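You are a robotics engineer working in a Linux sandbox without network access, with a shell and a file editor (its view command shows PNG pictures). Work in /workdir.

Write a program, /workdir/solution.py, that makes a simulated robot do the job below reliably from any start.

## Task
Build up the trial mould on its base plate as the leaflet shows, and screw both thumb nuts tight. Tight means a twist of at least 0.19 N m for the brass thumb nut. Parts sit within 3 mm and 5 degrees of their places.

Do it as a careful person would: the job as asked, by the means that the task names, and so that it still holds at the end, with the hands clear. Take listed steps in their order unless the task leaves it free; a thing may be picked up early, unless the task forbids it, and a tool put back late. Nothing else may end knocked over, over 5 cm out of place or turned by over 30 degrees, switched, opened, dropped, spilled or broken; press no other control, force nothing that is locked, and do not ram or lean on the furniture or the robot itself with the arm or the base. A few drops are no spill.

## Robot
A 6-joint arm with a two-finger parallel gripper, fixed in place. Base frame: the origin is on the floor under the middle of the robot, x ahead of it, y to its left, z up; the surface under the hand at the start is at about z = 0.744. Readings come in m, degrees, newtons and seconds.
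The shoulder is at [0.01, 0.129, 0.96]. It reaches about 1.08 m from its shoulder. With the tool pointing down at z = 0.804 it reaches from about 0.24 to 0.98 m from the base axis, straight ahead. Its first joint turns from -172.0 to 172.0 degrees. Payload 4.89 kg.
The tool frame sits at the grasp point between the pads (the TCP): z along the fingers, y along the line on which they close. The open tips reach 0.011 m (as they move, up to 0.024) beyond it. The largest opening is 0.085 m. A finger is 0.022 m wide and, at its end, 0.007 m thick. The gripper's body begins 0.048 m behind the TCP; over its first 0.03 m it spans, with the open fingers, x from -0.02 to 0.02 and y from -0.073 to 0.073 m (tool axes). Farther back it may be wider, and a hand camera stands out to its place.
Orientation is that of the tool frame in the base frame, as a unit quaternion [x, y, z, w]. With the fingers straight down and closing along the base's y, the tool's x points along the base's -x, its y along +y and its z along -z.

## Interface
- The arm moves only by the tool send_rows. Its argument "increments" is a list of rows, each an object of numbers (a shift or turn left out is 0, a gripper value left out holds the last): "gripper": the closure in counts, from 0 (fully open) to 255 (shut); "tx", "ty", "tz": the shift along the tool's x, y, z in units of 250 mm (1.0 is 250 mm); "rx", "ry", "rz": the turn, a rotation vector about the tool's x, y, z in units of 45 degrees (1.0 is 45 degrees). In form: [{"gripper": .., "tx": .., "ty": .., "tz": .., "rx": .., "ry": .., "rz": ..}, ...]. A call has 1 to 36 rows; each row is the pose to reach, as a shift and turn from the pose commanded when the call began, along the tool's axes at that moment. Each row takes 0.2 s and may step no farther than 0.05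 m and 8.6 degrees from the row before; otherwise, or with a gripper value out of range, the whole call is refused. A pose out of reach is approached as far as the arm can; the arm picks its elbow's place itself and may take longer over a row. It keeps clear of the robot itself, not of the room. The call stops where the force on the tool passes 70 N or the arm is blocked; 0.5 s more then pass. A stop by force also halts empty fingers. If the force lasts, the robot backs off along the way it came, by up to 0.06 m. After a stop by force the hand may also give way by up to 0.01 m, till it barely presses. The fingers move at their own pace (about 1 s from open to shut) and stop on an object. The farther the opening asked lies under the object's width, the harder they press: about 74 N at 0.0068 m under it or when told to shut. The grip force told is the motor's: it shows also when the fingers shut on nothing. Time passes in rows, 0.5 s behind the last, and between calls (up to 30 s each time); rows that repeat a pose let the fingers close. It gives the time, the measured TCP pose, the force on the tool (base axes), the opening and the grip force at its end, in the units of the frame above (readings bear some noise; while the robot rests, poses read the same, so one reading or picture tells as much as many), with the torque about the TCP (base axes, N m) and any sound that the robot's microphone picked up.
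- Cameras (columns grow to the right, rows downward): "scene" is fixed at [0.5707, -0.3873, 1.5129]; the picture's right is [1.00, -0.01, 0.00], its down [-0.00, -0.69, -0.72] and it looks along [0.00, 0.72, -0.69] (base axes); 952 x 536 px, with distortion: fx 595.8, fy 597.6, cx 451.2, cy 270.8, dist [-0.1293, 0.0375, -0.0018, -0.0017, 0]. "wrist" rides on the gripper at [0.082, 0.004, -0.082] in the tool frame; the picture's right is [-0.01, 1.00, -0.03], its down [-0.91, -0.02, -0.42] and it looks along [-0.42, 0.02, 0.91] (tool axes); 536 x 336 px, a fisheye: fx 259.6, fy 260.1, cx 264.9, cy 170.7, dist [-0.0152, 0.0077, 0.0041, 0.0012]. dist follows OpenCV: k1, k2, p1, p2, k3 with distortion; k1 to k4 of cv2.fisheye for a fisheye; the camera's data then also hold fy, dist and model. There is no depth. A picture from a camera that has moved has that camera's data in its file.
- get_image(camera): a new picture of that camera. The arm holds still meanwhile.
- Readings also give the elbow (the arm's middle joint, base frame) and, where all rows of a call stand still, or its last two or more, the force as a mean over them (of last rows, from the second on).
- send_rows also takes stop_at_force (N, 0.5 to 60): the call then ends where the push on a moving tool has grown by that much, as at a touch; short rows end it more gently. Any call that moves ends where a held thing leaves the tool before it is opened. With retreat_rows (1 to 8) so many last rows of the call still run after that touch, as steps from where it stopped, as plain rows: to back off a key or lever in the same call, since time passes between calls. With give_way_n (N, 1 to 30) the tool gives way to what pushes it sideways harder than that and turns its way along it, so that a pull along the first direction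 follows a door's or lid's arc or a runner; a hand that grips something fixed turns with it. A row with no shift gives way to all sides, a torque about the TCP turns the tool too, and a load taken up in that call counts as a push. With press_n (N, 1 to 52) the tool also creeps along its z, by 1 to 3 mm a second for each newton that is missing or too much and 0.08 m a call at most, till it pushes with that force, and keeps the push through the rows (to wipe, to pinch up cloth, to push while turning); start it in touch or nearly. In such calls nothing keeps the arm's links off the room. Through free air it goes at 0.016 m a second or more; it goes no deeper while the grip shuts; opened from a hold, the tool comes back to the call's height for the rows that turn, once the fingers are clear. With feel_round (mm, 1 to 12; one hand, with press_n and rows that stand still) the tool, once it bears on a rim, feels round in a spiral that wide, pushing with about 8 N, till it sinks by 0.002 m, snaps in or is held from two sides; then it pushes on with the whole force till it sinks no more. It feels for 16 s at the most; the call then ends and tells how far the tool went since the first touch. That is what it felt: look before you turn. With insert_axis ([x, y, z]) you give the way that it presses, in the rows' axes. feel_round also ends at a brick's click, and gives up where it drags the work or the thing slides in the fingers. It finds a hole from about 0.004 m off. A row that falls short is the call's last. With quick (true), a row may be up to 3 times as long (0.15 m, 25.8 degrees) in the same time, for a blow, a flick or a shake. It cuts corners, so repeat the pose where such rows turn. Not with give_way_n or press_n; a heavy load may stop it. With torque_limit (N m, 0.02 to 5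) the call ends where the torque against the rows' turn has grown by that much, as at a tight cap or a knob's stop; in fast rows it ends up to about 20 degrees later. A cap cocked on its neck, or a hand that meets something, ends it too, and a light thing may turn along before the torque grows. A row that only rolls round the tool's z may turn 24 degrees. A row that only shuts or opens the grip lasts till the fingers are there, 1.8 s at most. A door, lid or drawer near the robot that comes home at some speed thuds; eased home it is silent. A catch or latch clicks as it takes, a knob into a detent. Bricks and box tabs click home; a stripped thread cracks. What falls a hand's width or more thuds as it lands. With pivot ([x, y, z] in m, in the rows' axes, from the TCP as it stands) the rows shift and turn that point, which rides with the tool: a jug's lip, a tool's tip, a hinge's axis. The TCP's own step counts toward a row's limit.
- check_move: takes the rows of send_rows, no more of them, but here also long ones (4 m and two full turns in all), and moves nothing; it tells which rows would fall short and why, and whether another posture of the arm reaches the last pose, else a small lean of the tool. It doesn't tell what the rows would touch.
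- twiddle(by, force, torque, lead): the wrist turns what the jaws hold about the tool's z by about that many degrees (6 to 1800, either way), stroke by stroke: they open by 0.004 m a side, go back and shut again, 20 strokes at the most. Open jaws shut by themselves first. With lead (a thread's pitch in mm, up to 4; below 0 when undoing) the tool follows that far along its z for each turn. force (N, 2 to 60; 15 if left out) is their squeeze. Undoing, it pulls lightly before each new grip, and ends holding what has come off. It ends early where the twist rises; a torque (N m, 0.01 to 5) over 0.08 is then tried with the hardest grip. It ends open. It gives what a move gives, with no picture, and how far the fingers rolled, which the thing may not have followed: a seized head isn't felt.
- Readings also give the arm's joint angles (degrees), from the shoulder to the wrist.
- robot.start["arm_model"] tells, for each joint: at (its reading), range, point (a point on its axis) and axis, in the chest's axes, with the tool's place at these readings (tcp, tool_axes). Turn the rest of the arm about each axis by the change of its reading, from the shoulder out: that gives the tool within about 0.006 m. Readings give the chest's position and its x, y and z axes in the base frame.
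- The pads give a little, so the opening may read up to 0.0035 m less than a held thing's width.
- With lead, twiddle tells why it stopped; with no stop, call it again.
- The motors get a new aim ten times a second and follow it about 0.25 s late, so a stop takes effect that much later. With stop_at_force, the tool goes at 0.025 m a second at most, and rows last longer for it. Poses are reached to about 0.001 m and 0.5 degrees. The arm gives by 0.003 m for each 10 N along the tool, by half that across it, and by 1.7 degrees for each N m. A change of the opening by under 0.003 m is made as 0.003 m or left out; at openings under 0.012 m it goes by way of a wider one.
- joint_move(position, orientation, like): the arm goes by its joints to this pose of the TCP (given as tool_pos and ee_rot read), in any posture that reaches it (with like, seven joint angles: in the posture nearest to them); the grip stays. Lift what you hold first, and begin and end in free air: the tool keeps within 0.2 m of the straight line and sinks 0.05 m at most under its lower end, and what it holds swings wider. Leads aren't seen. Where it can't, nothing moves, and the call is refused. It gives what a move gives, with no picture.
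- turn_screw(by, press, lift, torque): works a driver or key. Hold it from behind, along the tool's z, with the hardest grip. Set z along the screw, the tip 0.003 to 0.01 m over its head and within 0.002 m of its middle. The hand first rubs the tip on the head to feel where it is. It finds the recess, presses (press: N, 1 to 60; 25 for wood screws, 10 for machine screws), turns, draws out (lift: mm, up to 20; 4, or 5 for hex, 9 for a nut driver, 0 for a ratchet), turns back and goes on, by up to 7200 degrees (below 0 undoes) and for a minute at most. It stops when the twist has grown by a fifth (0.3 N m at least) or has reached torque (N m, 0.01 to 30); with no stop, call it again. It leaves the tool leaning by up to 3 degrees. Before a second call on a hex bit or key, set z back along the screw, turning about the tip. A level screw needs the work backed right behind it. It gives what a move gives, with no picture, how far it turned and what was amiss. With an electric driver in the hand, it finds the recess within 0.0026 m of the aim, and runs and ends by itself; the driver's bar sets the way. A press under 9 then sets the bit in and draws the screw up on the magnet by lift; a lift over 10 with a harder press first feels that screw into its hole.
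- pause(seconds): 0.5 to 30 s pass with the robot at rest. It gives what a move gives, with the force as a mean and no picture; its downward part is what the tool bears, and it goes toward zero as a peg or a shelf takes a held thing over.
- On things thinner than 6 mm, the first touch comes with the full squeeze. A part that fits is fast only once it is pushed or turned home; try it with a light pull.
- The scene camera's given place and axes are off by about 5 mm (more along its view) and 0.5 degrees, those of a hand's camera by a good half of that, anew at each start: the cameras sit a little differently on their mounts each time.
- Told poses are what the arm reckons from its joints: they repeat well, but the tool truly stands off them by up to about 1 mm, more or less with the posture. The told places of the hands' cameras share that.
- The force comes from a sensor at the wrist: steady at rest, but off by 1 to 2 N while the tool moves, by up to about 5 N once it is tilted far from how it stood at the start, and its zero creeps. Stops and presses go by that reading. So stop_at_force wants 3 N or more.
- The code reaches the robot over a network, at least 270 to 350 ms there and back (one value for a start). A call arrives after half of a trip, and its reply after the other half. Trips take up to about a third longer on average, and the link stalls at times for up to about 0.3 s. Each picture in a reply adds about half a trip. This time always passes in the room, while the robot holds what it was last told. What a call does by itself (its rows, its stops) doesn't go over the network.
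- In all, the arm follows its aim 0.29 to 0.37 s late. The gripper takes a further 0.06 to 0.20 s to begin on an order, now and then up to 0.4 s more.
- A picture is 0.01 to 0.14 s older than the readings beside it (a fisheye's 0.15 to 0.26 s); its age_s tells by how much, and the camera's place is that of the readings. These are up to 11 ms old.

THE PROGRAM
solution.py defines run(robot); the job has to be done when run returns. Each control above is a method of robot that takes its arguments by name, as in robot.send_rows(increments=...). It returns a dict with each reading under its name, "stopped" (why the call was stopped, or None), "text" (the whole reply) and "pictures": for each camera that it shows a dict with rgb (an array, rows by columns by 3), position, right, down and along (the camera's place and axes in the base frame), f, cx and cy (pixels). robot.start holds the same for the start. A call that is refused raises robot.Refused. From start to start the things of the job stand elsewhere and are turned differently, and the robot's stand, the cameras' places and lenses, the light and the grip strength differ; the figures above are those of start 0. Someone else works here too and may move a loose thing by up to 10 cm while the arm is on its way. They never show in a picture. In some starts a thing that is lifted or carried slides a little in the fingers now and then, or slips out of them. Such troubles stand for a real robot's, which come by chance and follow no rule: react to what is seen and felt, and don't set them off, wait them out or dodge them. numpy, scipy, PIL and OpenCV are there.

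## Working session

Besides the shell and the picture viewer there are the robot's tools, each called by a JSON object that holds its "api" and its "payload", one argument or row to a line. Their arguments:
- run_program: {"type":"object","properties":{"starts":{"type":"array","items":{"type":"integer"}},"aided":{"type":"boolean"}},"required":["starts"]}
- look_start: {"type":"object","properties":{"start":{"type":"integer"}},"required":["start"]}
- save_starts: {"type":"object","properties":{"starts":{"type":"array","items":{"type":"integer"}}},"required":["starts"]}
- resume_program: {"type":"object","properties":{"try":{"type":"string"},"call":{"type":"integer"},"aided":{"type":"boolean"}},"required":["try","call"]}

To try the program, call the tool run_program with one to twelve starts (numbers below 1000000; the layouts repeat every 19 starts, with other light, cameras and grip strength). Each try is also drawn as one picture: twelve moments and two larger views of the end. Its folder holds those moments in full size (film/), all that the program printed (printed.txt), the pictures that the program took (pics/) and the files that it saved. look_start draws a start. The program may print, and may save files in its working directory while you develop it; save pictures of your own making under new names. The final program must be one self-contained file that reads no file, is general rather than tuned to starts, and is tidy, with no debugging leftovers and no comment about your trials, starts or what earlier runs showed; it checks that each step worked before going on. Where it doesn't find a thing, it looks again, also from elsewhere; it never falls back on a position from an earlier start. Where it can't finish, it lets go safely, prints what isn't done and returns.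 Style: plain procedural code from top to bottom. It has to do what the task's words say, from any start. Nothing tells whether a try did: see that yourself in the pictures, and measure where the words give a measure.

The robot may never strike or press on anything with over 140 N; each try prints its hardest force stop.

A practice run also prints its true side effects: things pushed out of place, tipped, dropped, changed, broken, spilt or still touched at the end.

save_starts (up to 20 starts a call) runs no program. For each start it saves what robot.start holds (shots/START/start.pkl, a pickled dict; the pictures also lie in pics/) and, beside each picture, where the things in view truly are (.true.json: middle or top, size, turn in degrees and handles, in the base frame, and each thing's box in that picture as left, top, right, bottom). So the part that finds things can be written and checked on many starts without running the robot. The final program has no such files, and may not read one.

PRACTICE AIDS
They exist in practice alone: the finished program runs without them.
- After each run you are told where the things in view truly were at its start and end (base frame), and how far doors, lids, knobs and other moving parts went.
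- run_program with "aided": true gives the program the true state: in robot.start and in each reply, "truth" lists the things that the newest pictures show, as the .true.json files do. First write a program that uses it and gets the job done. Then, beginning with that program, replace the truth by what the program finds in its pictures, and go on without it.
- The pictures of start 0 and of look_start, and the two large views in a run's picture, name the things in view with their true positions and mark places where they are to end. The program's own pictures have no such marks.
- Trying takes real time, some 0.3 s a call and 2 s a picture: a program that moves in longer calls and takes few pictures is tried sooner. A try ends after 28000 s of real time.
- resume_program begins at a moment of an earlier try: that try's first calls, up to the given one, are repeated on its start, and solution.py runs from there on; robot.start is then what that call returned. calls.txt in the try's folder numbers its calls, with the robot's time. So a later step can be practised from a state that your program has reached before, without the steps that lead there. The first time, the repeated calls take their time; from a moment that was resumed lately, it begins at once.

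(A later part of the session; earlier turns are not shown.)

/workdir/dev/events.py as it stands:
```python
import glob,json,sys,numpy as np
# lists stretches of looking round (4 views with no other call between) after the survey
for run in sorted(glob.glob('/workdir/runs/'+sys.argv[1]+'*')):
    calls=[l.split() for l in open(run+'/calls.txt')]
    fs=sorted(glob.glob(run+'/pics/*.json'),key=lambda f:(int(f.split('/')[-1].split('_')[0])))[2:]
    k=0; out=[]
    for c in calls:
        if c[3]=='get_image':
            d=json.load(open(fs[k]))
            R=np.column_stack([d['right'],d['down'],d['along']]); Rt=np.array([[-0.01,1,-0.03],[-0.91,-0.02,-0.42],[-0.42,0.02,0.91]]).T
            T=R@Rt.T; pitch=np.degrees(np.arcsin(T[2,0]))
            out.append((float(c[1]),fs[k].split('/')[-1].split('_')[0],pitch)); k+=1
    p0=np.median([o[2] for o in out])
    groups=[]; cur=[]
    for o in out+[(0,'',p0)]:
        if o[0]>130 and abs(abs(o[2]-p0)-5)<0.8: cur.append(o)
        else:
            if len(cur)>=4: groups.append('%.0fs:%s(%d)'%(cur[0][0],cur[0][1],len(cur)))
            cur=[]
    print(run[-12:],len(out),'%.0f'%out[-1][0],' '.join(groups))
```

View /workdir/v/ev028_0.png

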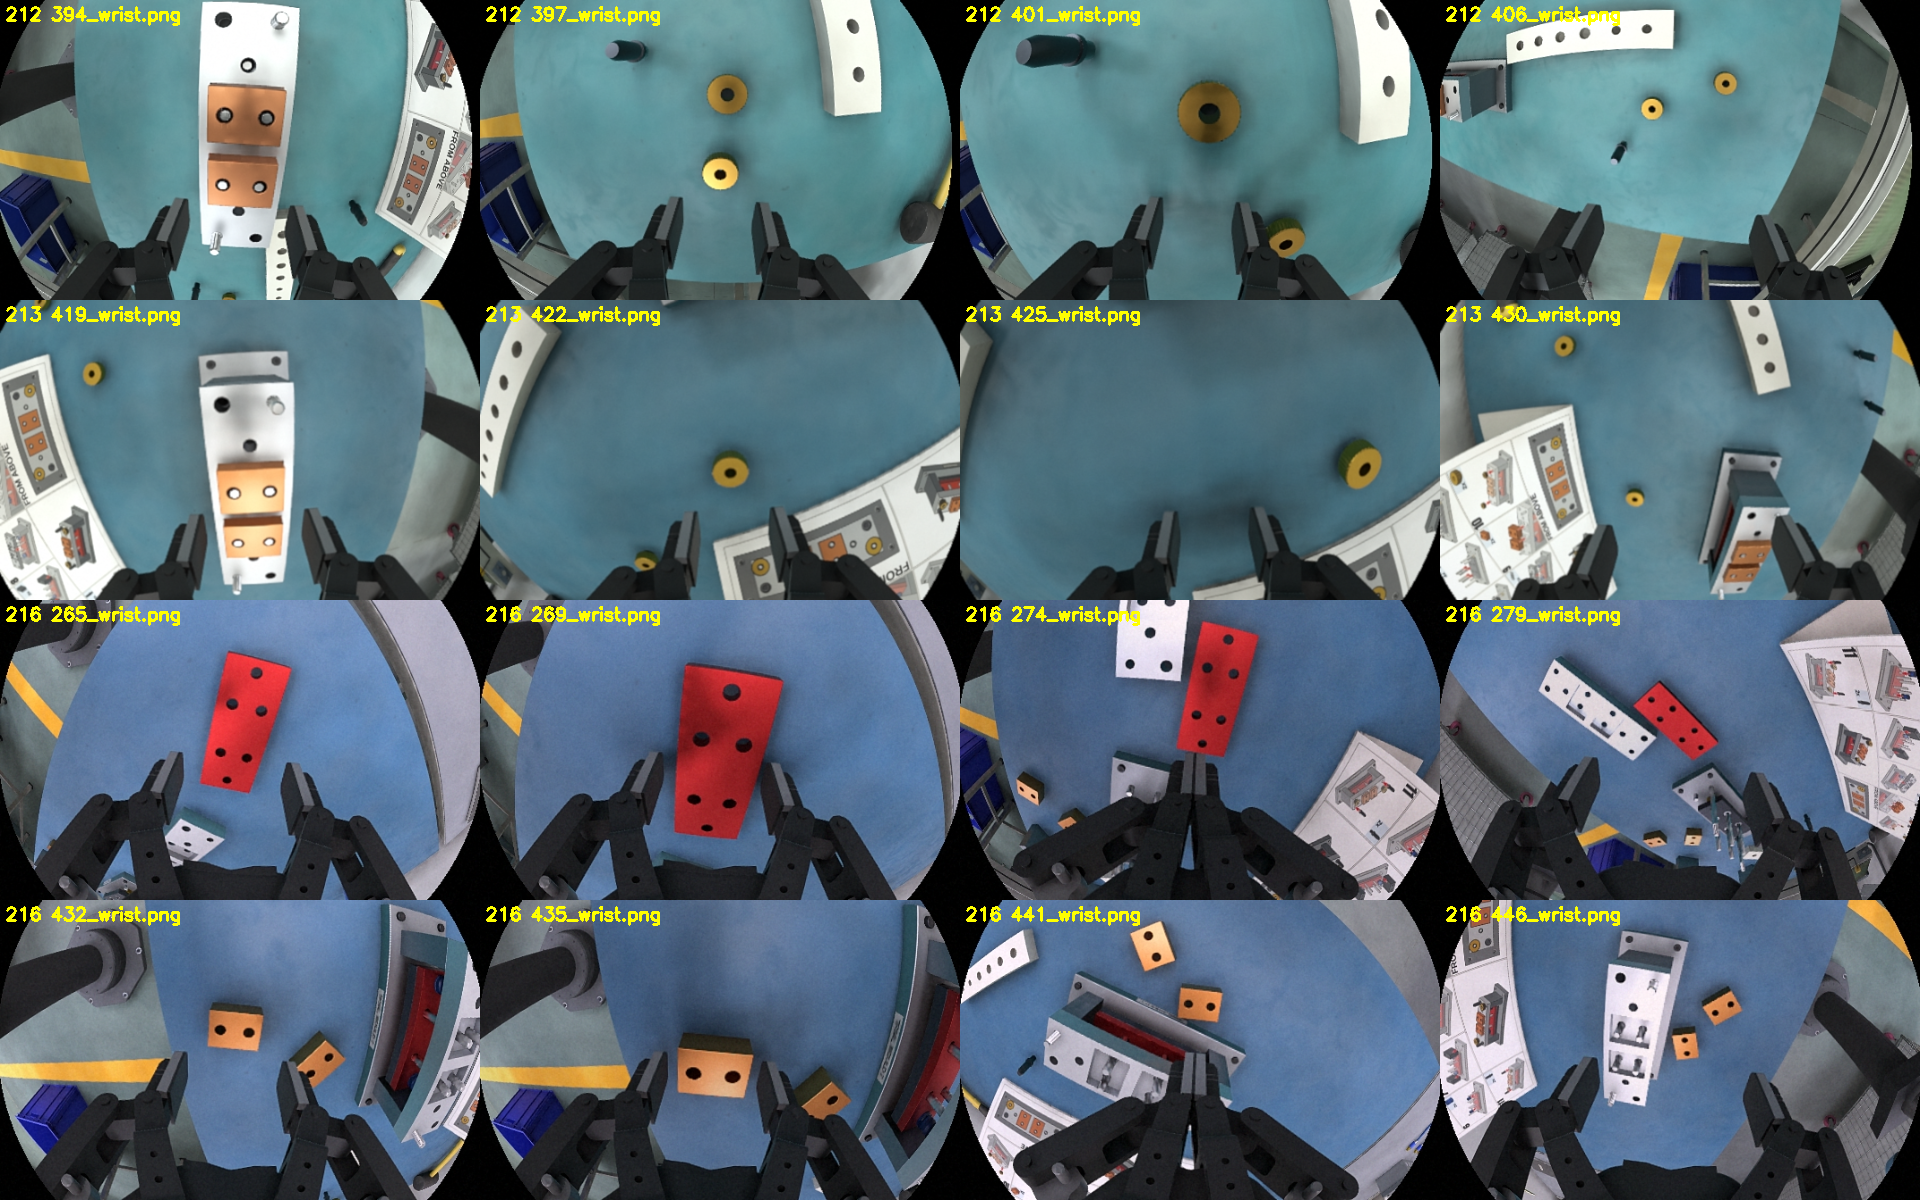

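View /workdir/v/ev028_1.png

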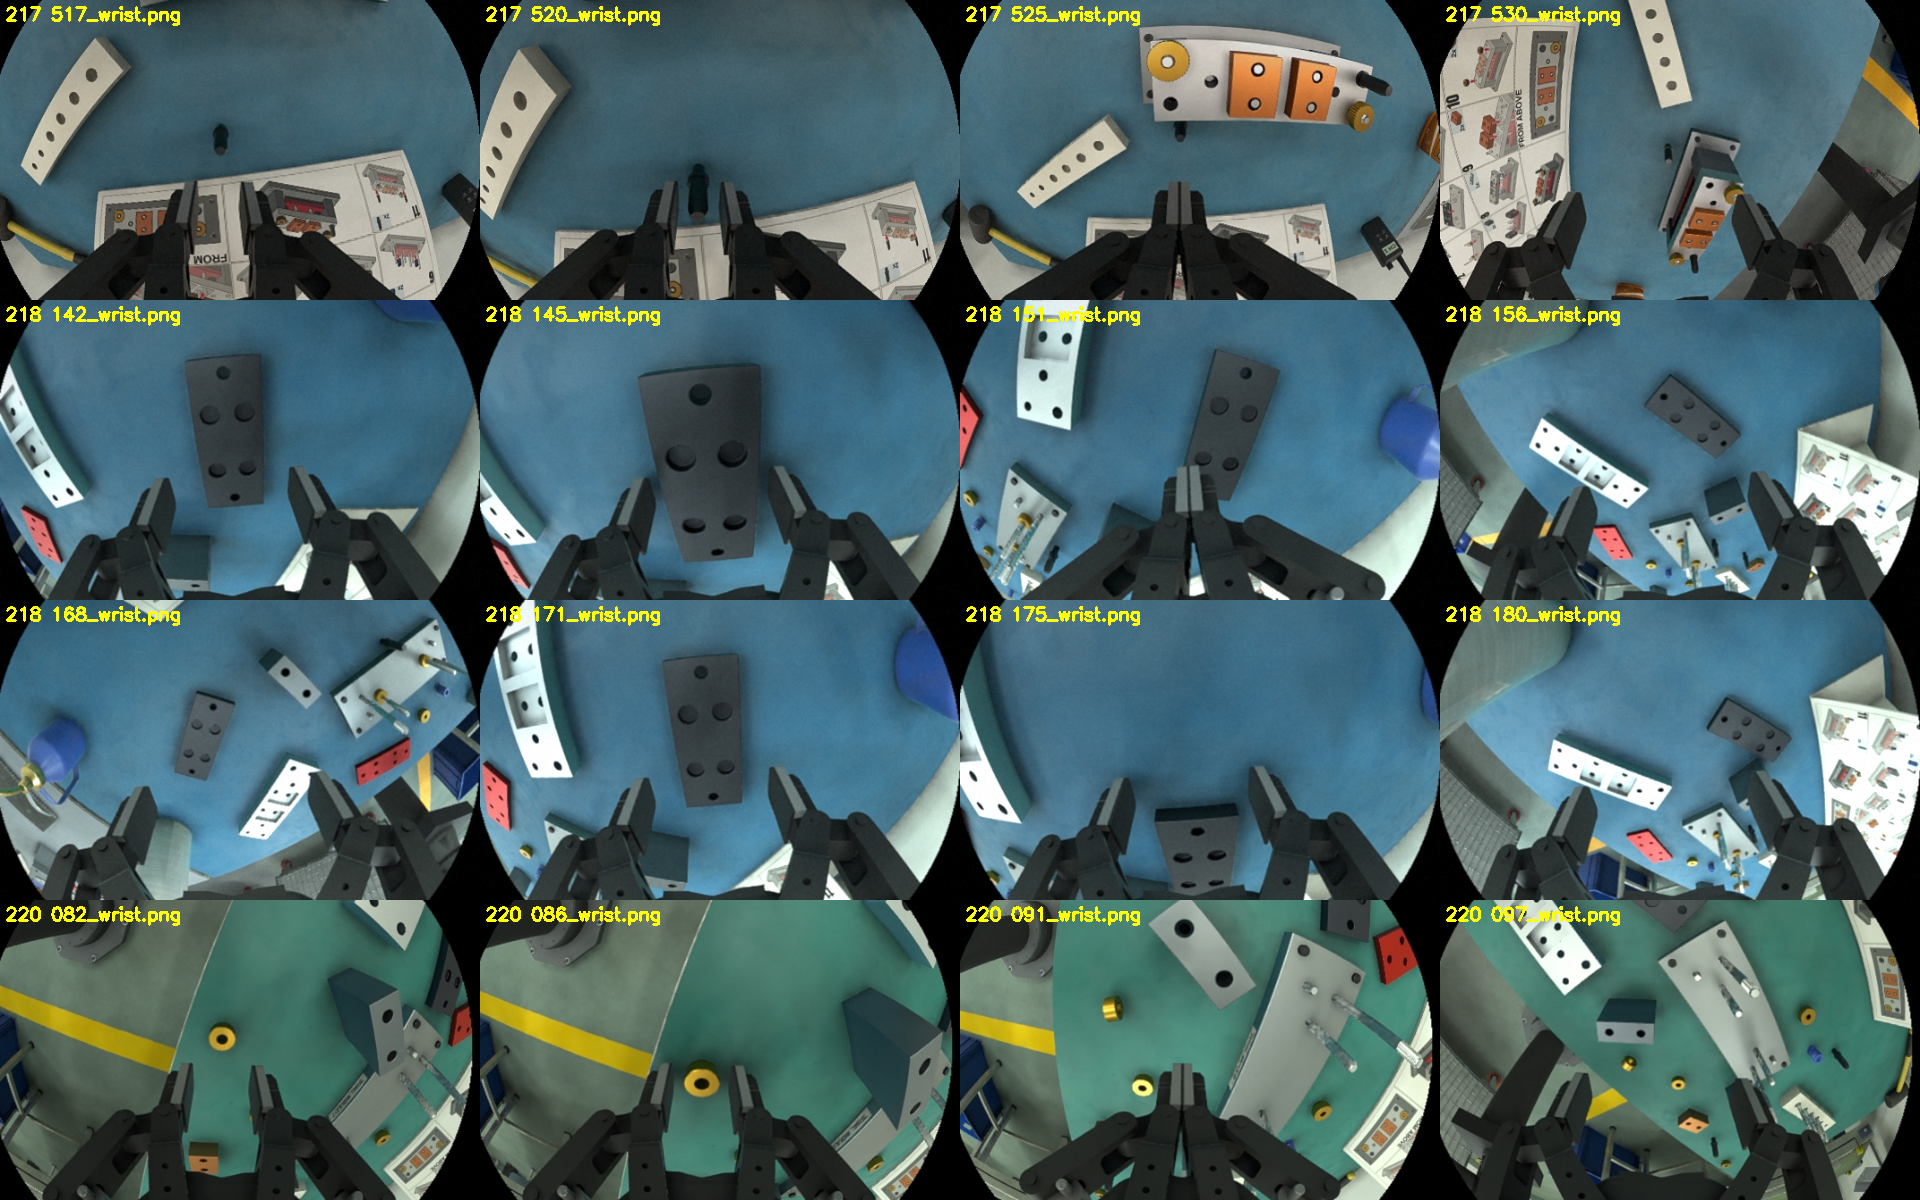

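View /workdir/v/ev028_2.png

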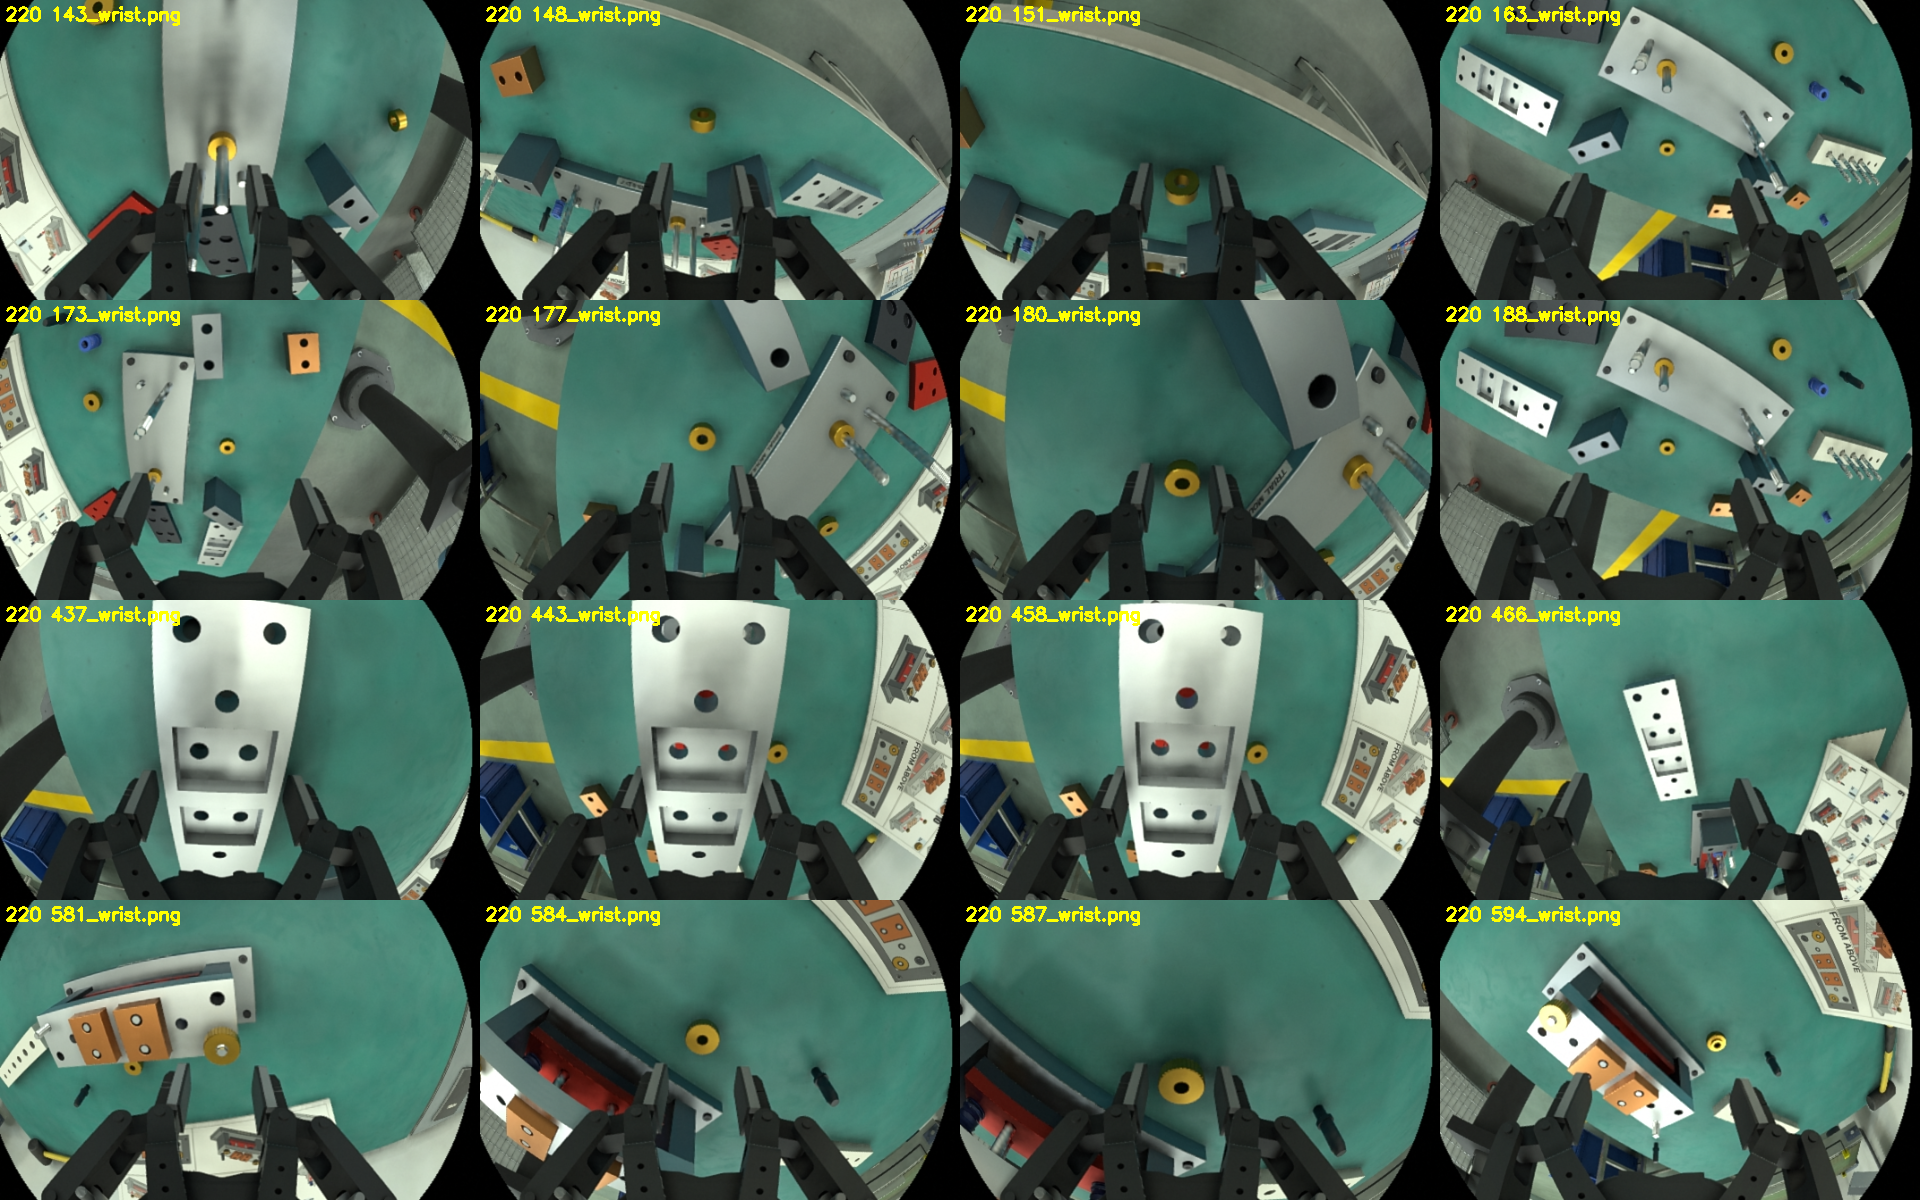

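View /workdir/v/ev028_3.png

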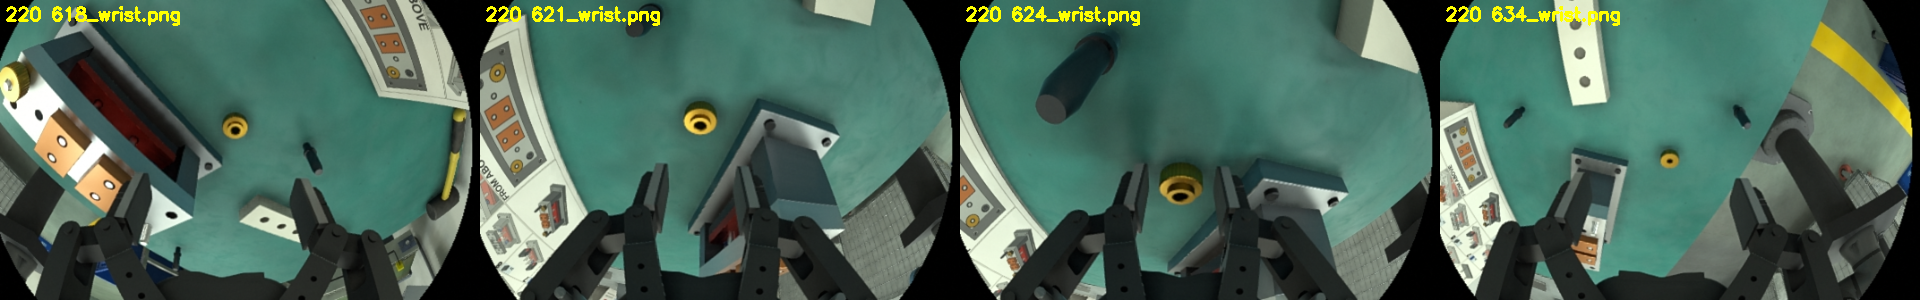

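```bash
cd /workdir && cat > dev/ends.py <<'E'
import glob,cv2,sys,numpy as np
ims=[]
for run in sorted(glob.glob('/workdir/runs/'+sys.argv[1]+'*')):
    fs=sorted(glob.glob(run+'/pics/*.png'),key=lambda f:int(f.split('/')[-1].split('_')[0]))
    im=cv2.resize(cv2.imread(fs[-5]),(480,300)); cv2.putText(im,run[-3:],(5,20),0,0.6,(0,255,255),2); ims.append(im)
while len(ims)%4: ims.append(np.zeros_like(ims[0]))
cv2.imwrite(f'/workdir/v/ends{sys.argv[1]}.png',np.vstack([np.hstack(ims[i:i+4]) for i in range(0,len(ims),4)]))
E
python3 dev/ends.py 028
```

```text
(no output)
```

View /workdir/v/ends028.png

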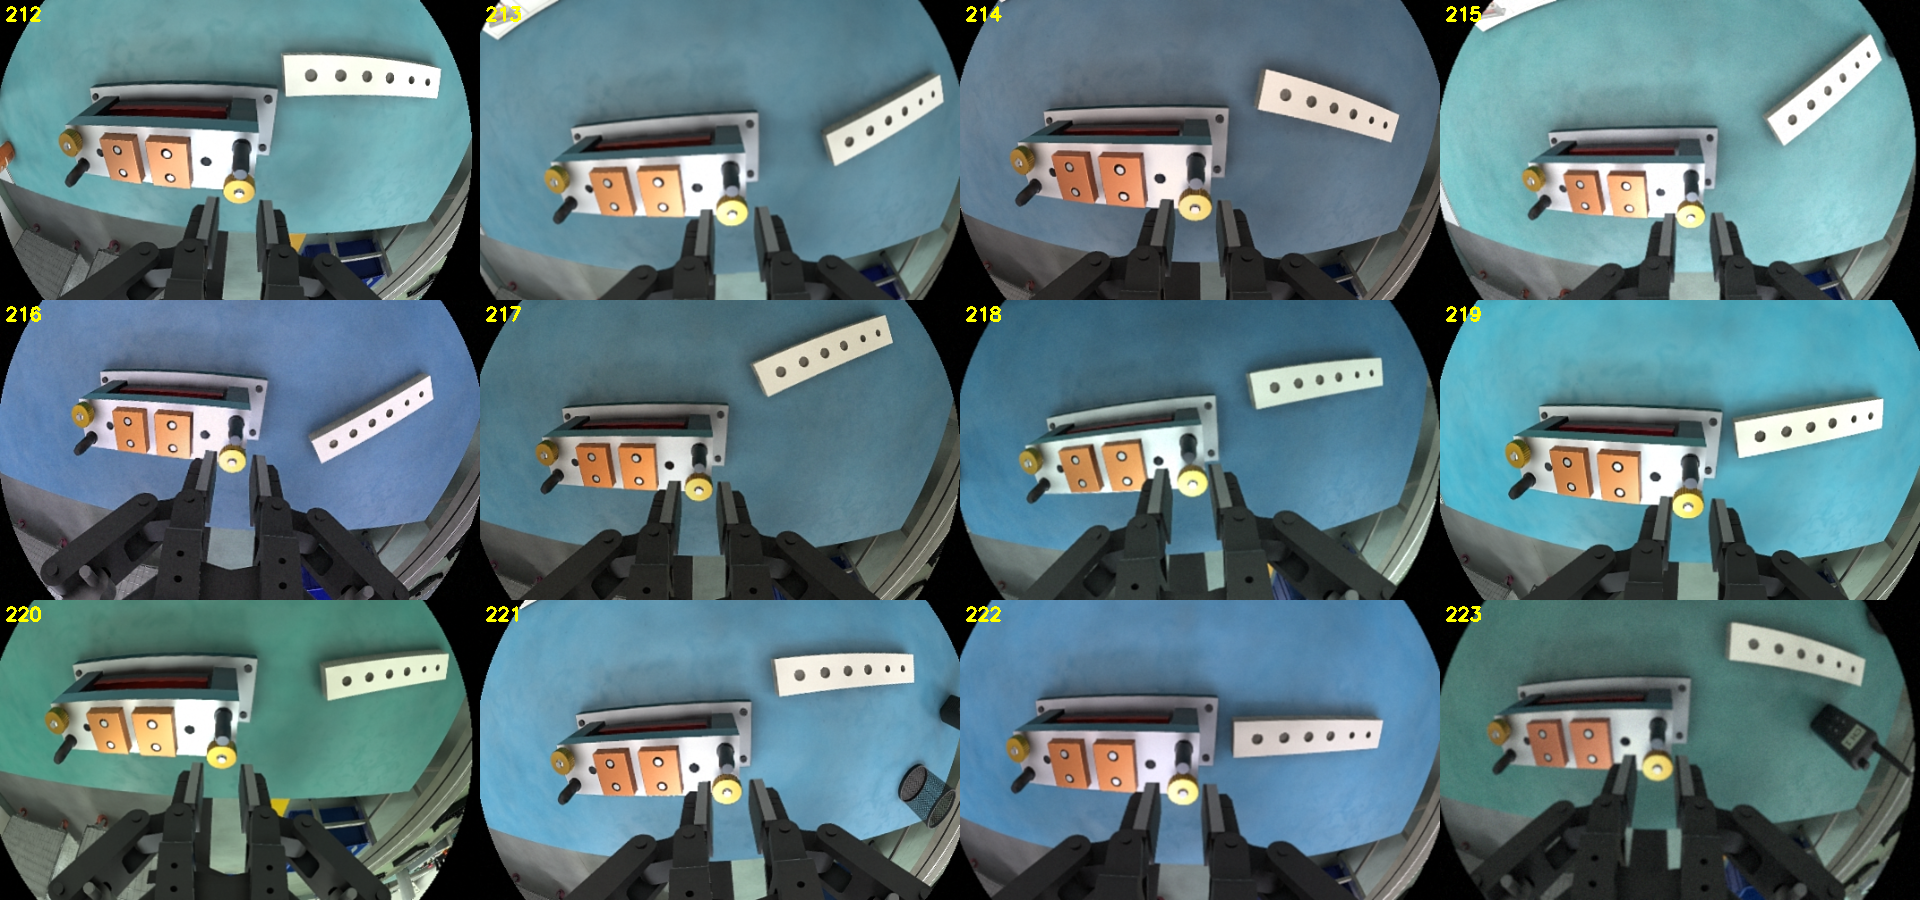

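{"api": "run_program", "payload": {
  "starts": [224,225,226,227,228,229,230]
}}

```text
start 224: the program ran to its end; ended at 1414 s after 520 calls; force stops 0; side effects: none; picture: runs/029_start224/film.png
truly, at the start (base frame, m): black ejector plate middle [0.379, 0.826, 0.742], turned -131.0 degrees; red retainer plate middle [0.309, 0.66, 0.741], turned 163.0 degrees; silver core plate middle [0.238, 0.577, 0.746], turned -40.0 degrees; ejector pin middle [0.635, 0.482, 0.781], turned 24.0 degrees; ejector pin middle [0.666, 0.472, 0.781], turned -94.0 degrees; ejector pin middle [0.696, 0.462, 0.781], turned -31.0 degrees; ejector pin middle [0.727, 0.452, 0.781], turned -61.0 degrees; brass stop collar middle [0.563, 0.594, 0.741], turned -20.0 degrees; blue return spring middle [0.622, 0.561, 0.748], turned -118.0 degrees; grey riser block middle [0.653, 0.679, 0.764], turned 116.0 degrees; copper core insert middle [0.553, 0.29, 0.746], turned -98.0 degrees; black leader pin middle [0.684, 0.405, 0.759], turned -49.0 degrees; brass stop collar middle [0.479, 0.478, 0.741], turned -154.0 degrees; blue return spring middle [0.956, 0.474, 0.748], turned 21.0 degrees; grey riser block middle [0.499, 0.716, 0.764], turned 4.0 degrees; copper core insert middle [0.739, 0.548, 0.746], turned 69.0 degrees
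truly, at the end (base frame, m): silver core plate middle [0.487, 0.583, 0.817], turned -39.0 degrees; grey riser block middle [0.546, 0.535, 0.779], turned 141.0 degrees; copper core insert middle [0.471, 0.597, 0.827], turned 141.0 degrees; black leader pin middle [0.419, 0.619, 0.836], turned 42.0 degrees; grey riser block middle [0.428, 0.631, 0.779], turned -39.0 degrees; copper core insert middle [0.504, 0.569, 0.827], turned 141.0 degrees; black leader pin middle [0.556, 0.547, 0.836], turned 40.0 degrees; brass thumb nut middle [0.536, 0.523, 0.834], turned -157.0 degrees; brass thumb nut middle [0.438, 0.642, 0.834], turned -18.0 degrees; pin rack middle [0.714, 0.456, 0.746], turned -18.0 degrees; leaflet middle [0.666, 0.875, 0.861], turned -44.0 degrees; pen pot middle [0.685, 0.195, 0.785], turned -2.0 degrees

start 225: the program ran to its end; ended at 1492 s after 540 calls; force stops 0; side effects: none; picture: runs/029_start225/film.png
truly, at the start (base frame, m): black ejector plate middle [0.314, 0.688, 0.755], turned 122.0 degrees; red retainer plate middle [0.49, 0.716, 0.754], turned 151.0 degrees; silver core plate middle [0.214, 0.645, 0.759], turned -56.0 degrees; ejector pin middle [0.621, 0.311, 0.797], turned -123.0 degrees; ejector pin middle [0.654, 0.3, 0.797], turned -163.0 degrees; ejector pin middle [0.686, 0.289, 0.797], turned -136.0 degrees; ejector pin middle [0.719, 0.278, 0.797], turned -18.0 degrees; brass stop collar middle [0.521, 0.3, 0.754], turned -173.0 degrees; blue return spring middle [0.664, 0.471, 0.762], turned 163.0 degrees; grey riser block middle [0.276, 0.439, 0.779], turned 80.0 degrees; copper core insert middle [0.626, 0.545, 0.76], turned -83.0 degrees; black leader pin middle [0.706, 0.147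, 0.773], turned 132.0 degrees; brass stop collar middle [0.86, 0.296, 0.754], turned 72.0 degrees; blue return spring middle [0.427, 0.395, 0.762], turned 107.0 degrees; grey riser block middle [0.562, 0.24, 0.779], turned 82.0 degrees; copper core insert middle [0.565, 0.164, 0.76], turned -166.0 degrees
truly, at the end (base frame, m): black ejector plate middle [0.515, 0.481, 0.781], turned -47.0 degrees; red retainer plate middle [0.514, 0.481, 0.793], turned 132.0 degrees; silver core plate middle [0.514, 0.481, 0.835], turned -48.0 degrees; grey riser block middle [0.569, 0.422, 0.795], turned 133.0 degrees; copper core insert middle [0.499, 0.498, 0.845], turned 132.0 degrees; black leader pin middle [0.449, 0.53, 0.855], turned -125.0 degrees; grey riser block middle [0.46, 0.54, 0.795], turned -48.0 degrees; copper core insert middle [0.53, 0.464, 0.845], turned -48.0 degrees; black leader pin middle [0.581, 0.433, 0.855], turned -45.0 degrees; brass thumb nut middle [0.472, 0.551, 0.853], turned -110.0 degrees; brass thumb nut middle [0.557, 0.411, 0.853], turned 64.0 degrees; pin rack middle [0.704, 0.283, 0.759], turned -18.0 degrees; leaflet middle [0.75, 0.727, 0.877], turned -51.0 degrees

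start 226: the program ran to its end; ended at 1333 s after 497 calls; force stops 0; side effects: none; picture: runs/029_start226/film.png
truly, at the start (base frame, m): black ejector plate middle [0.43, 0.722, 0.74], turned 170.0 degrees; red retainer plate middle [0.725, 0.601, 0.739], turned -32.0 degrees; silver core plate middle [0.353, 0.621, 0.744], turned -57.0 degrees; ejector pin middle [0.773, 0.484, 0.78], turned -173.0 degrees; ejector pin middle [0.794, 0.458, 0.78], turned -63.0 degrees; ejector pin middle [0.814, 0.432, 0.78], turned 53.0 degrees; ejector pin middle [0.834, 0.406, 0.78], turned 8.0 degrees; brass stop collar middle [0.767, 0.274, 0.739], turned -135.0 degrees; blue return spring middle [0.98, 0.481, 0.747], turned -98.0 degrees; grey riser block middle [0.559, 0.716, 0.763], turned 153.0 degrees; copper core insert middle [0.593, 0.458, 0.745], turned -55.0 degrees; black leader pin middle [0.741, 0.364, 0.758], turned 141.0 degrees; brass stop collar middle [0.851, 0.157, 0.739], turned -64.0 degrees; blue return spring middle [0.759, 0.143, 0.747], turned 129.0 degrees; grey riser block middle [0.575, 0.343, 0.763], turned -11.0 degrees; copper core insert middle [0.793, 0.217, 0.745], turned 120.0 degrees
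truly, at the end (base frame, m): black ejector plate middle [0.629, 0.543, 0.765], turned 133.0 degrees; red retainer plate middle [0.629, 0.543, 0.776], turned -46.0 degrees; silver core plate middle [0.629, 0.543, 0.817], turned -47.0 degrees; grey riser block middle [0.576, 0.6, 0.778], turned -46.0 degrees; copper core insert middle [0.644, 0.527, 0.827], turned -47.0 degrees; black leader pin middle [0.694, 0.498, 0.836], turned 45.0 degrees; grey riser block middle [0.683, 0.487, 0.778], turned -47.0 degrees; copper core insert middle [0.614, 0.56, 0.827], turned -47.0 degrees; black leader pin middle [0.565, 0.589, 0.836], turned 37.0 degrees; brass thumb nut middle [0.587, 0.61, 0.834], turned -164.0 degrees; brass thumb nut middle [0.671, 0.476, 0.834], turned 154.0 degrees; pin rack middle [0.825, 0.417, 0.744], turned -52.0 degrees; leaflet middle [0.806, 0.801, 0.871], turned -53.0 degrees

start 227: the program ran to its end; ended at 1591 s after 593 calls; force stops 0; side effects: none; picture: runs/029_start227/film.png
truly, at the start (base frame, m): black ejector plate middle [0.31, 0.839, 0.746], turned -108.0 degrees; red retainer plate middle [0.252, 0.694, 0.745], turned 155.0 degrees; silver core plate middle [0.257, 0.543, 0.75], turned -43.0 degrees; ejector pin middle [0.679, 0.511, 0.787], turned -66.0 degrees; ejector pin middle [0.702, 0.487, 0.787], turned 47.0 degrees; ejector pin middle [0.725, 0.462, 0.787], turned -136.0 degrees; ejector pin middle [0.748, 0.438, 0.787], turned -153.0 degrees; brass stop collar middle [0.704, 0.268, 0.745], turned -112.0 degrees; blue return spring middle [0.553, 0.4, 0.753], turned -105.0 degrees; grey riser block middle [0.523, 0.701, 0.769], turned -120.0 degrees; copper core insert middle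 [0.439, 0.458, 0.75], turned -149.0 degrees; black leader pin middle [0.578, 0.312, 0.764], turned 153.0 degrees; brass stop collar middle [0.574, 0.245, 0.745], turned -100.0 degrees; blue return spring middle [0.532, 0.292, 0.753], turned -52.0 degrees; grey riser block middle [0.624, 0.599, 0.769], turned 179.0 degrees; copper core insert middle [0.597, 0.443, 0.75], turned 152.0 degrees
truly, at the end (base frame, m): black ejector plate middle [0.474, 0.584, 0.771], turned 140.0 degrees; red retainer plate middle [0.474, 0.584, 0.782], turned 140.0 degrees; silver core plate middle [0.474, 0.584, 0.824], turned -40.0 degrees; grey riser block middle [0.413, 0.634, 0.785], turned 140.0 degrees; copper core insert middle [0.492, 0.569, 0.834], turned -40.0 degrees; black leader pin middle [0.403, 0.622, 0.844], turned -116.0 degrees; grey riser block middle [0.535, 0.533, 0.785], turned -40.0 degrees; copper core insert middle [0.457, 0.598, 0.834], turned -40.0 degrees; black leader pin middle [0.545, 0.546, 0.844], turned 65.0 degrees; brass thumb nut middle [0.524, 0.521, 0.842], turned 5.0 degrees; brass thumb nut middle [0.423, 0.646, 0.842], turned 3.0 degrees; leaflet middle [0.655, 0.797, 0.863], turned -38.0 degrees; pin rack middle [0.738, 0.448, 0.75], turned -47.0 degrees

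start 228: the program ran to its end; ended at 1267 s after 474 calls; force stops 0; side effects: none; picture: runs/029_start228/film.png
truly, at the start (base frame, m): black ejector plate middle [0.362, 0.584, 0.75], turned -37.0 degrees; red retainer plate middle [0.447, 0.707, 0.749], turned 40.0 degrees; silver core plate middle [0.313, 0.488, 0.755], turned 132.0 degrees; ejector pin middle [0.736, 0.281, 0.793], turned 93.0 degrees; ejector pin middle [0.766, 0.263, 0.793], turned 162.0 degrees; ejector pin middle [0.796, 0.245, 0.793], turned 74.0 degrees; ejector pin middle [0.826, 0.227, 0.793], turned 97.0 degrees; brass stop collar middle [0.751, 0.012, 0.749], turned 4.0 degrees; blue return spring middle [0.677, 0.478, 0.758], turned 135.0 degrees; grey riser block middle [0.529, 0.632, 0.775], turned 171.0 degrees; copper core insert middle [0.908, 0.113, 0.755], turned -110.0 degrees; black leader pin middle [0.888, 0.296, 0.769], turned 161.0 degrees; brass stop collar middle [0.646, 0.259, 0.749], turned -18.0 degrees; blue return spring middle [0.495, 0.223, 0.758], turned -99.0 degrees; grey riser block middle [0.52, 0.302, 0.775], turned 56.0 degrees; copper core insert middle [0.706, 0.144, 0.755], turned 73.0 degrees
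truly, at the end (base frame, m): black ejector plate middle [0.556, 0.395, 0.777], turned -46.0 degrees; red retainer plate middle [0.556, 0.395, 0.789], turned -46.0 degrees; silver core plate middle [0.556, 0.395, 0.832], turned 134.0 degrees; ejector pin middle [0.531, 0.403, 0.816], turned -169.0 degrees; grey riser block middle [0.614, 0.335, 0.791], turned 134.0 degrees; copper core insert middle [0.54, 0.412, 0.843], turned 134.0 degrees; black leader pin middle [0.487, 0.443, 0.853], turned -105.0 degrees; grey riser block middle [0.499, 0.454, 0.791], turned -46.0 degrees; copper core insert middle [0.572, 0.378, 0.843], turned 134.0 degrees; black leader pin middle [0.625, 0.347, 0.853], turned 107.0 degrees; brass thumb nut middle [0.601, 0.324, 0.851], turned -166.0 degrees; brass thumb nut middle [0.51, 0.465, 0.851], turned -157.0 degrees; two-way radio middle [0.578, 0.153, 0.837], turned 21.0 degrees; pin rack middle [0.813, 0.235, 0.755], turned -31.0 degrees; leaflet middle [0.775, 0.632, 0.881], turned -47.0 degrees

start 229: the program ran to its end; ended at 1343 s after 481 calls; force stops 0; side effects: none; picture: runs/029_start229/film.png
truly, at the start (base frame, m): black ejector plate middle [0.366, 0.722, 0.738], turned -18.0 degrees; red retainer plate middle [0.34, 0.526, 0.737], turned -44.0 degrees; silver core plate middle [0.636, 0.658, 0.742], turned 135.0 degrees; ejector pin middle [0.789, 0.372, 0.78], turned 68.0 degrees; ejector pin middle [0.811, 0.345, 0.78], turned -146.0 degrees; ejector pin middle [0.832, 0.318, 0.78], turned -81.0 degrees; ejector pin middle [0.853, 0.291, 0.78], turned 174.0 degrees; brass stop collar middle [0.762, 0.082, 0.737], turned 178.0 degrees; blue return spring middle [0.552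, 0.261, 0.745], turned -78.0 degrees; grey riser block middle [0.503, 0.643, 0.761], turned 140.0 degrees; copper core insert middle [0.741, 0.512, 0.742], turned -20.0 degrees; black leader pin middle [0.525, 0.388, 0.756], turned -73.0 degrees; brass stop collar middle [0.635, 0.147, 0.737], turned -160.0 degrees; blue return spring middle [0.648, 0.273, 0.745], turned 122.0 degrees; grey riser block middle [0.473, 0.571, 0.761], turned 96.0 degrees; copper core insert middle [0.79, 0.173, 0.742], turned 76.0 degrees
truly, at the end (base frame, m): silver core plate middle [0.588, 0.481, 0.817], turned 135.0 degrees; grey riser block middle [0.531, 0.537, 0.778], turned -45.0 degrees; copper core insert middle [0.605, 0.464, 0.828], turned -45.0 degrees; black leader pin middle [0.657, 0.435, 0.838], turned -178.0 degrees; grey riser block middle [0.645, 0.423, 0.778], turned 134.0 degrees; copper core insert middle [0.572, 0.497, 0.828], turned -45.0 degrees; black leader pin middle [0.52, 0.527, 0.838], turned 38.0 degrees; brass thumb nut middle [0.543, 0.549, 0.836], turned 89.0 degrees; brass thumb nut middle [0.633, 0.412, 0.836], turned -12.0 degrees; pin rack middle [0.844, 0.303, 0.742], turned -52.0 degrees; leaflet middle [0.798, 0.741, 0.875], turned -48.0 degrees

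start 230: the program ran to its end; ended at 1252 s after 481 calls; force stops 0; side effects: none; picture: runs/029_start230/film.png
truly, at the start (base frame, m): black ejector plate middle [0.411, 0.757, 0.755], turned 130.0 degrees; red retainer plate middle [0.541, 0.612, 0.754], turned 131.0 degrees; silver core plate middle [0.226, 0.679, 0.759], turned -52.0 degrees; ejector pin middle [0.691, 0.383, 0.796], turned -27.0 degrees; ejector pin middle [0.718, 0.362, 0.796], turned -14.0 degrees; ejector pin middle [0.744, 0.341, 0.796], turned 49.0 degrees; ejector pin middle [0.77, 0.32, 0.796], turned -136.0 degrees; brass stop collar middle [0.73, 0.468, 0.754], turned 95.0 degrees; blue return spring middle [0.617, 0.518, 0.762], turned -13.0 degrees; grey riser block middle [0.594, 0.314, 0.778], turned 114.0 degrees; copper core insert middle [0.524, 0.218, 0.759], turned 28.0 degrees; black leader pin middle [0.657, 0.18, 0.773], turned -65.0 degrees; brass stop collar middle [0.698, 0.483, 0.754], turned -142.0 degrees; blue return spring middle [0.716, 0.288, 0.762], turned -179.0 degrees; grey riser block middle [0.353, 0.507, 0.778], turned -110.0 degrees; copper core insert middle [0.386, 0.4, 0.759], turned 35.0 degrees
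truly, at the end (base frame, m): black ejector plate middle [0.532, 0.475, 0.781], turned 132.0 degrees; red retainer plate middle [0.532, 0.474, 0.791], turned 132.0 degrees; silver core plate middle [0.532, 0.475, 0.833], turned -48.0 degrees; grey riser block middle [0.479, 0.533, 0.794], turned -48.0 degrees; copper core insert middle [0.548, 0.458, 0.843], turned 132.0 degrees; black leader pin middle [0.468, 0.523, 0.853], turned 37.0 degrees; grey riser block middle [0.585, 0.416, 0.794], turned -48.0 degrees; copper core insert middle [0.517, 0.492, 0.843], turned -48.0 degrees; black leader pin middle [0.597, 0.427, 0.853], turned 108.0 degrees; brass thumb nut middle [0.491, 0.544, 0.851], turned -25.0 degrees; brass thumb nut middle [0.573, 0.405, 0.851], turned -92.0 degrees; pin rack middle [0.758, 0.329, 0.759], turned -39.0 degrees; leaflet middle [0.754, 0.724, 0.881], turned -46.0 degrees
```

```bash
cd /workdir; wc -c runs/029_*/printed.txt; python3 dev/events.py 029; python3 dev/ends.py 029; cmp solution.py runs/029_start224/solution.py && echo same; for r in runs/028_* runs/029_*; do echo $r $(grep -c twiddle $r/calls.txt); done; grep -n -A32 "^def tighten\|^def screw" solution.py | head -80
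```

```text
0 runs/029_start224/printed.txt
0 runs/029_start225/printed.txt
0 runs/029_start226/printed.txt
0 runs/029_start227/printed.txt
0 runs/029_start228/printed.txt
0 runs/029_start229/printed.txt
0 runs/029_start230/printed.txt
0 total
029_start224 118 1412 432s:235(4) 1395s:564(4)
029_start225 131 1490 424s:181(4) 632s:291(4) 1472s:578(4)
029_start226 116 1331 412s:224(4) 1314s:539(4)
029_start227 142 1589 381s:197(8) 512s:259(12) 628s:312(4) 696s:347(4) 1572s:640(4)
029_start228 111 1265 421s:224(4) 1248s:516(4)
029_start229 112 1342 426s:226(4) 1325s:524(4)
029_start230 113 1251 398s:222(4) 1234s:521(4)
same
runs/028_start212 6
runs/028_start213 6
runs/028_start214 6
runs/028_start215 4
runs/028_start216 6
runs/028_start217 6
runs/028_start218 6
runs/028_start219 5
runs/028_start220 6
runs/028_start221 6
runs/028_start222 6
runs/028_start223 6
runs/029_start224 6
runs/029_start225 5
runs/029_start226 6
runs/029_start227 6
runs/029_start228 5
runs/029_start229 6
runs/029_start230 5
2001:def screw_down(seat):
2002-    """Runs the nut under the hand down its stud. True once it sits on the core plate and has taken the twist."""
2003-    place, width, tight = STATE["base"] @ seat, 2 * shape_of("thumb nut")["cones"][0][2], False
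2004-    for _ in range(9):
2005-        set_opening(width + 12)
2006-        height = seen_over(look(), "thumb nut", seat)
2007-        if height is None or tight and height < SEATED:
2008-            return height is not None
2009-        spot = place[:3, 3] + [0, 0, max(height, 0) + GRIP_HEIGHTS["thumb nut"]]
2010-        move(grasp_pose(spot, pointing(angles_of(STATE["pose"])[0]), width, spot[2]), step=5, stop_at_force=6)
2011-        reply = note(STATE["robot"].twiddle(by=1800, force=20, torque=NUT_TWIST, lead=THREAD_PITCH))
2012-        STATE["aim"], tight = STATE["pose"], "torque asked" in str(reply["stopped"])
2013-    return False
2014-
2015-
2016-def leave_seated(kind, seat):
2017-    """Finishes a part that has been let go in its seat, and records it as fitted if it is then seen there."""
2018-    done = kind != "thumb nut" or screw_down(seat)
2019-    part = {"kind": kind, "pose": STATE["base"] @ seat}
2020-    move(shifted(STATE["aim"], rise_over(part, STATE["aim"]) - [0, 0, 15]), step=15)
2021-    height = seen_over(look(), kind, seat)
2022-    if done and height is not None and height < 3.5:
2023-        STATE["fitted"].append((kind, seat))
2024-    else:
2025-        lose(add_part(kind, part["pose"]))
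2026-
2027-
2028-def fit_held(seat, entry):
2029-    """Puts the held part into its seat. It stays in the hand if it won't go in."""
2030-    kind = STATE["held"]["kind"]
2031-    for _ in range(2):
2032-        if not (STATE["held"] and line_up(seat, entry)):
2033-            return
```

View /workdir/v/ends029.png

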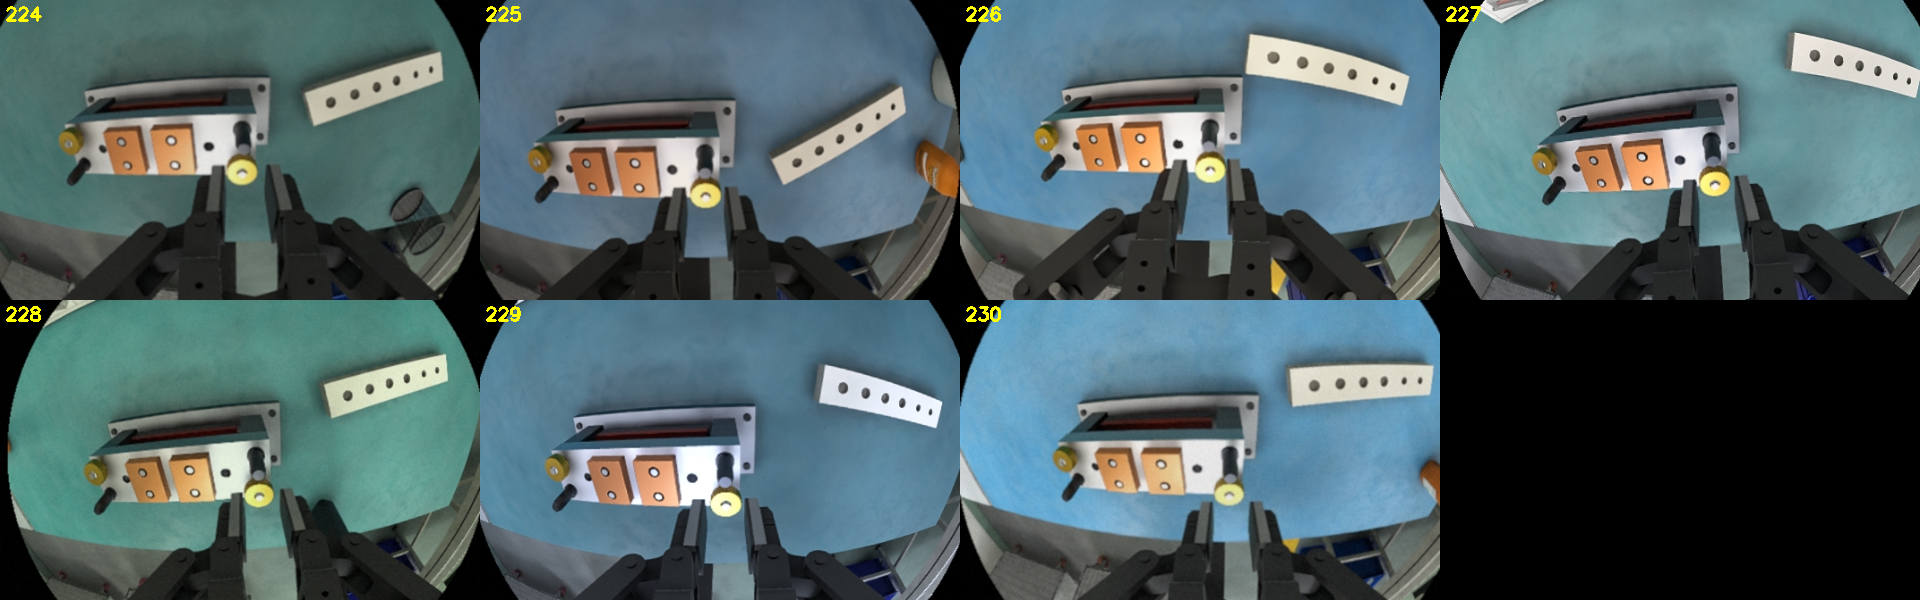

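```bash
cd /workdir && cat > /tmp/m.py <<'E'
import glob,cv2,numpy as np
ev={225:[181],227:[197,259,312]}
rows=[]
for s,ids in ev.items():
    fs=sorted(glob.glob(f'/workdir/runs/029_start{s}/pics/*.png'),key=lambda f:int(f.split('/')[-1].split('_')[0]))
    n=[int(f.split('/')[-1].split('_')[0]) for f in fs]
    for i in ids:
        k=n.index(i); r=[]
        for f in fs[k-3:k+1]:
            im=cv2.resize(cv2.imread(f),(480,300)); cv2.putText(im,f'{s} '+f.split('/')[-1],(5,20),0,0.6,(0,255,255),2); r.append(im)
        rows.append(np.hstack(r))
cv2.imwrite('/workdir/v/ev029.png',np.vstack(rows))
E
python3 /tmp/m.py; grep -n "NUT_TWIST =" solution.py; grep -nE "open\(|pickle|truth|imwrite|#D" solution.py
```

```text
109:NUT_TWIST = 0.3  # N m, with a margin over the 0.19 that counts as tight
```

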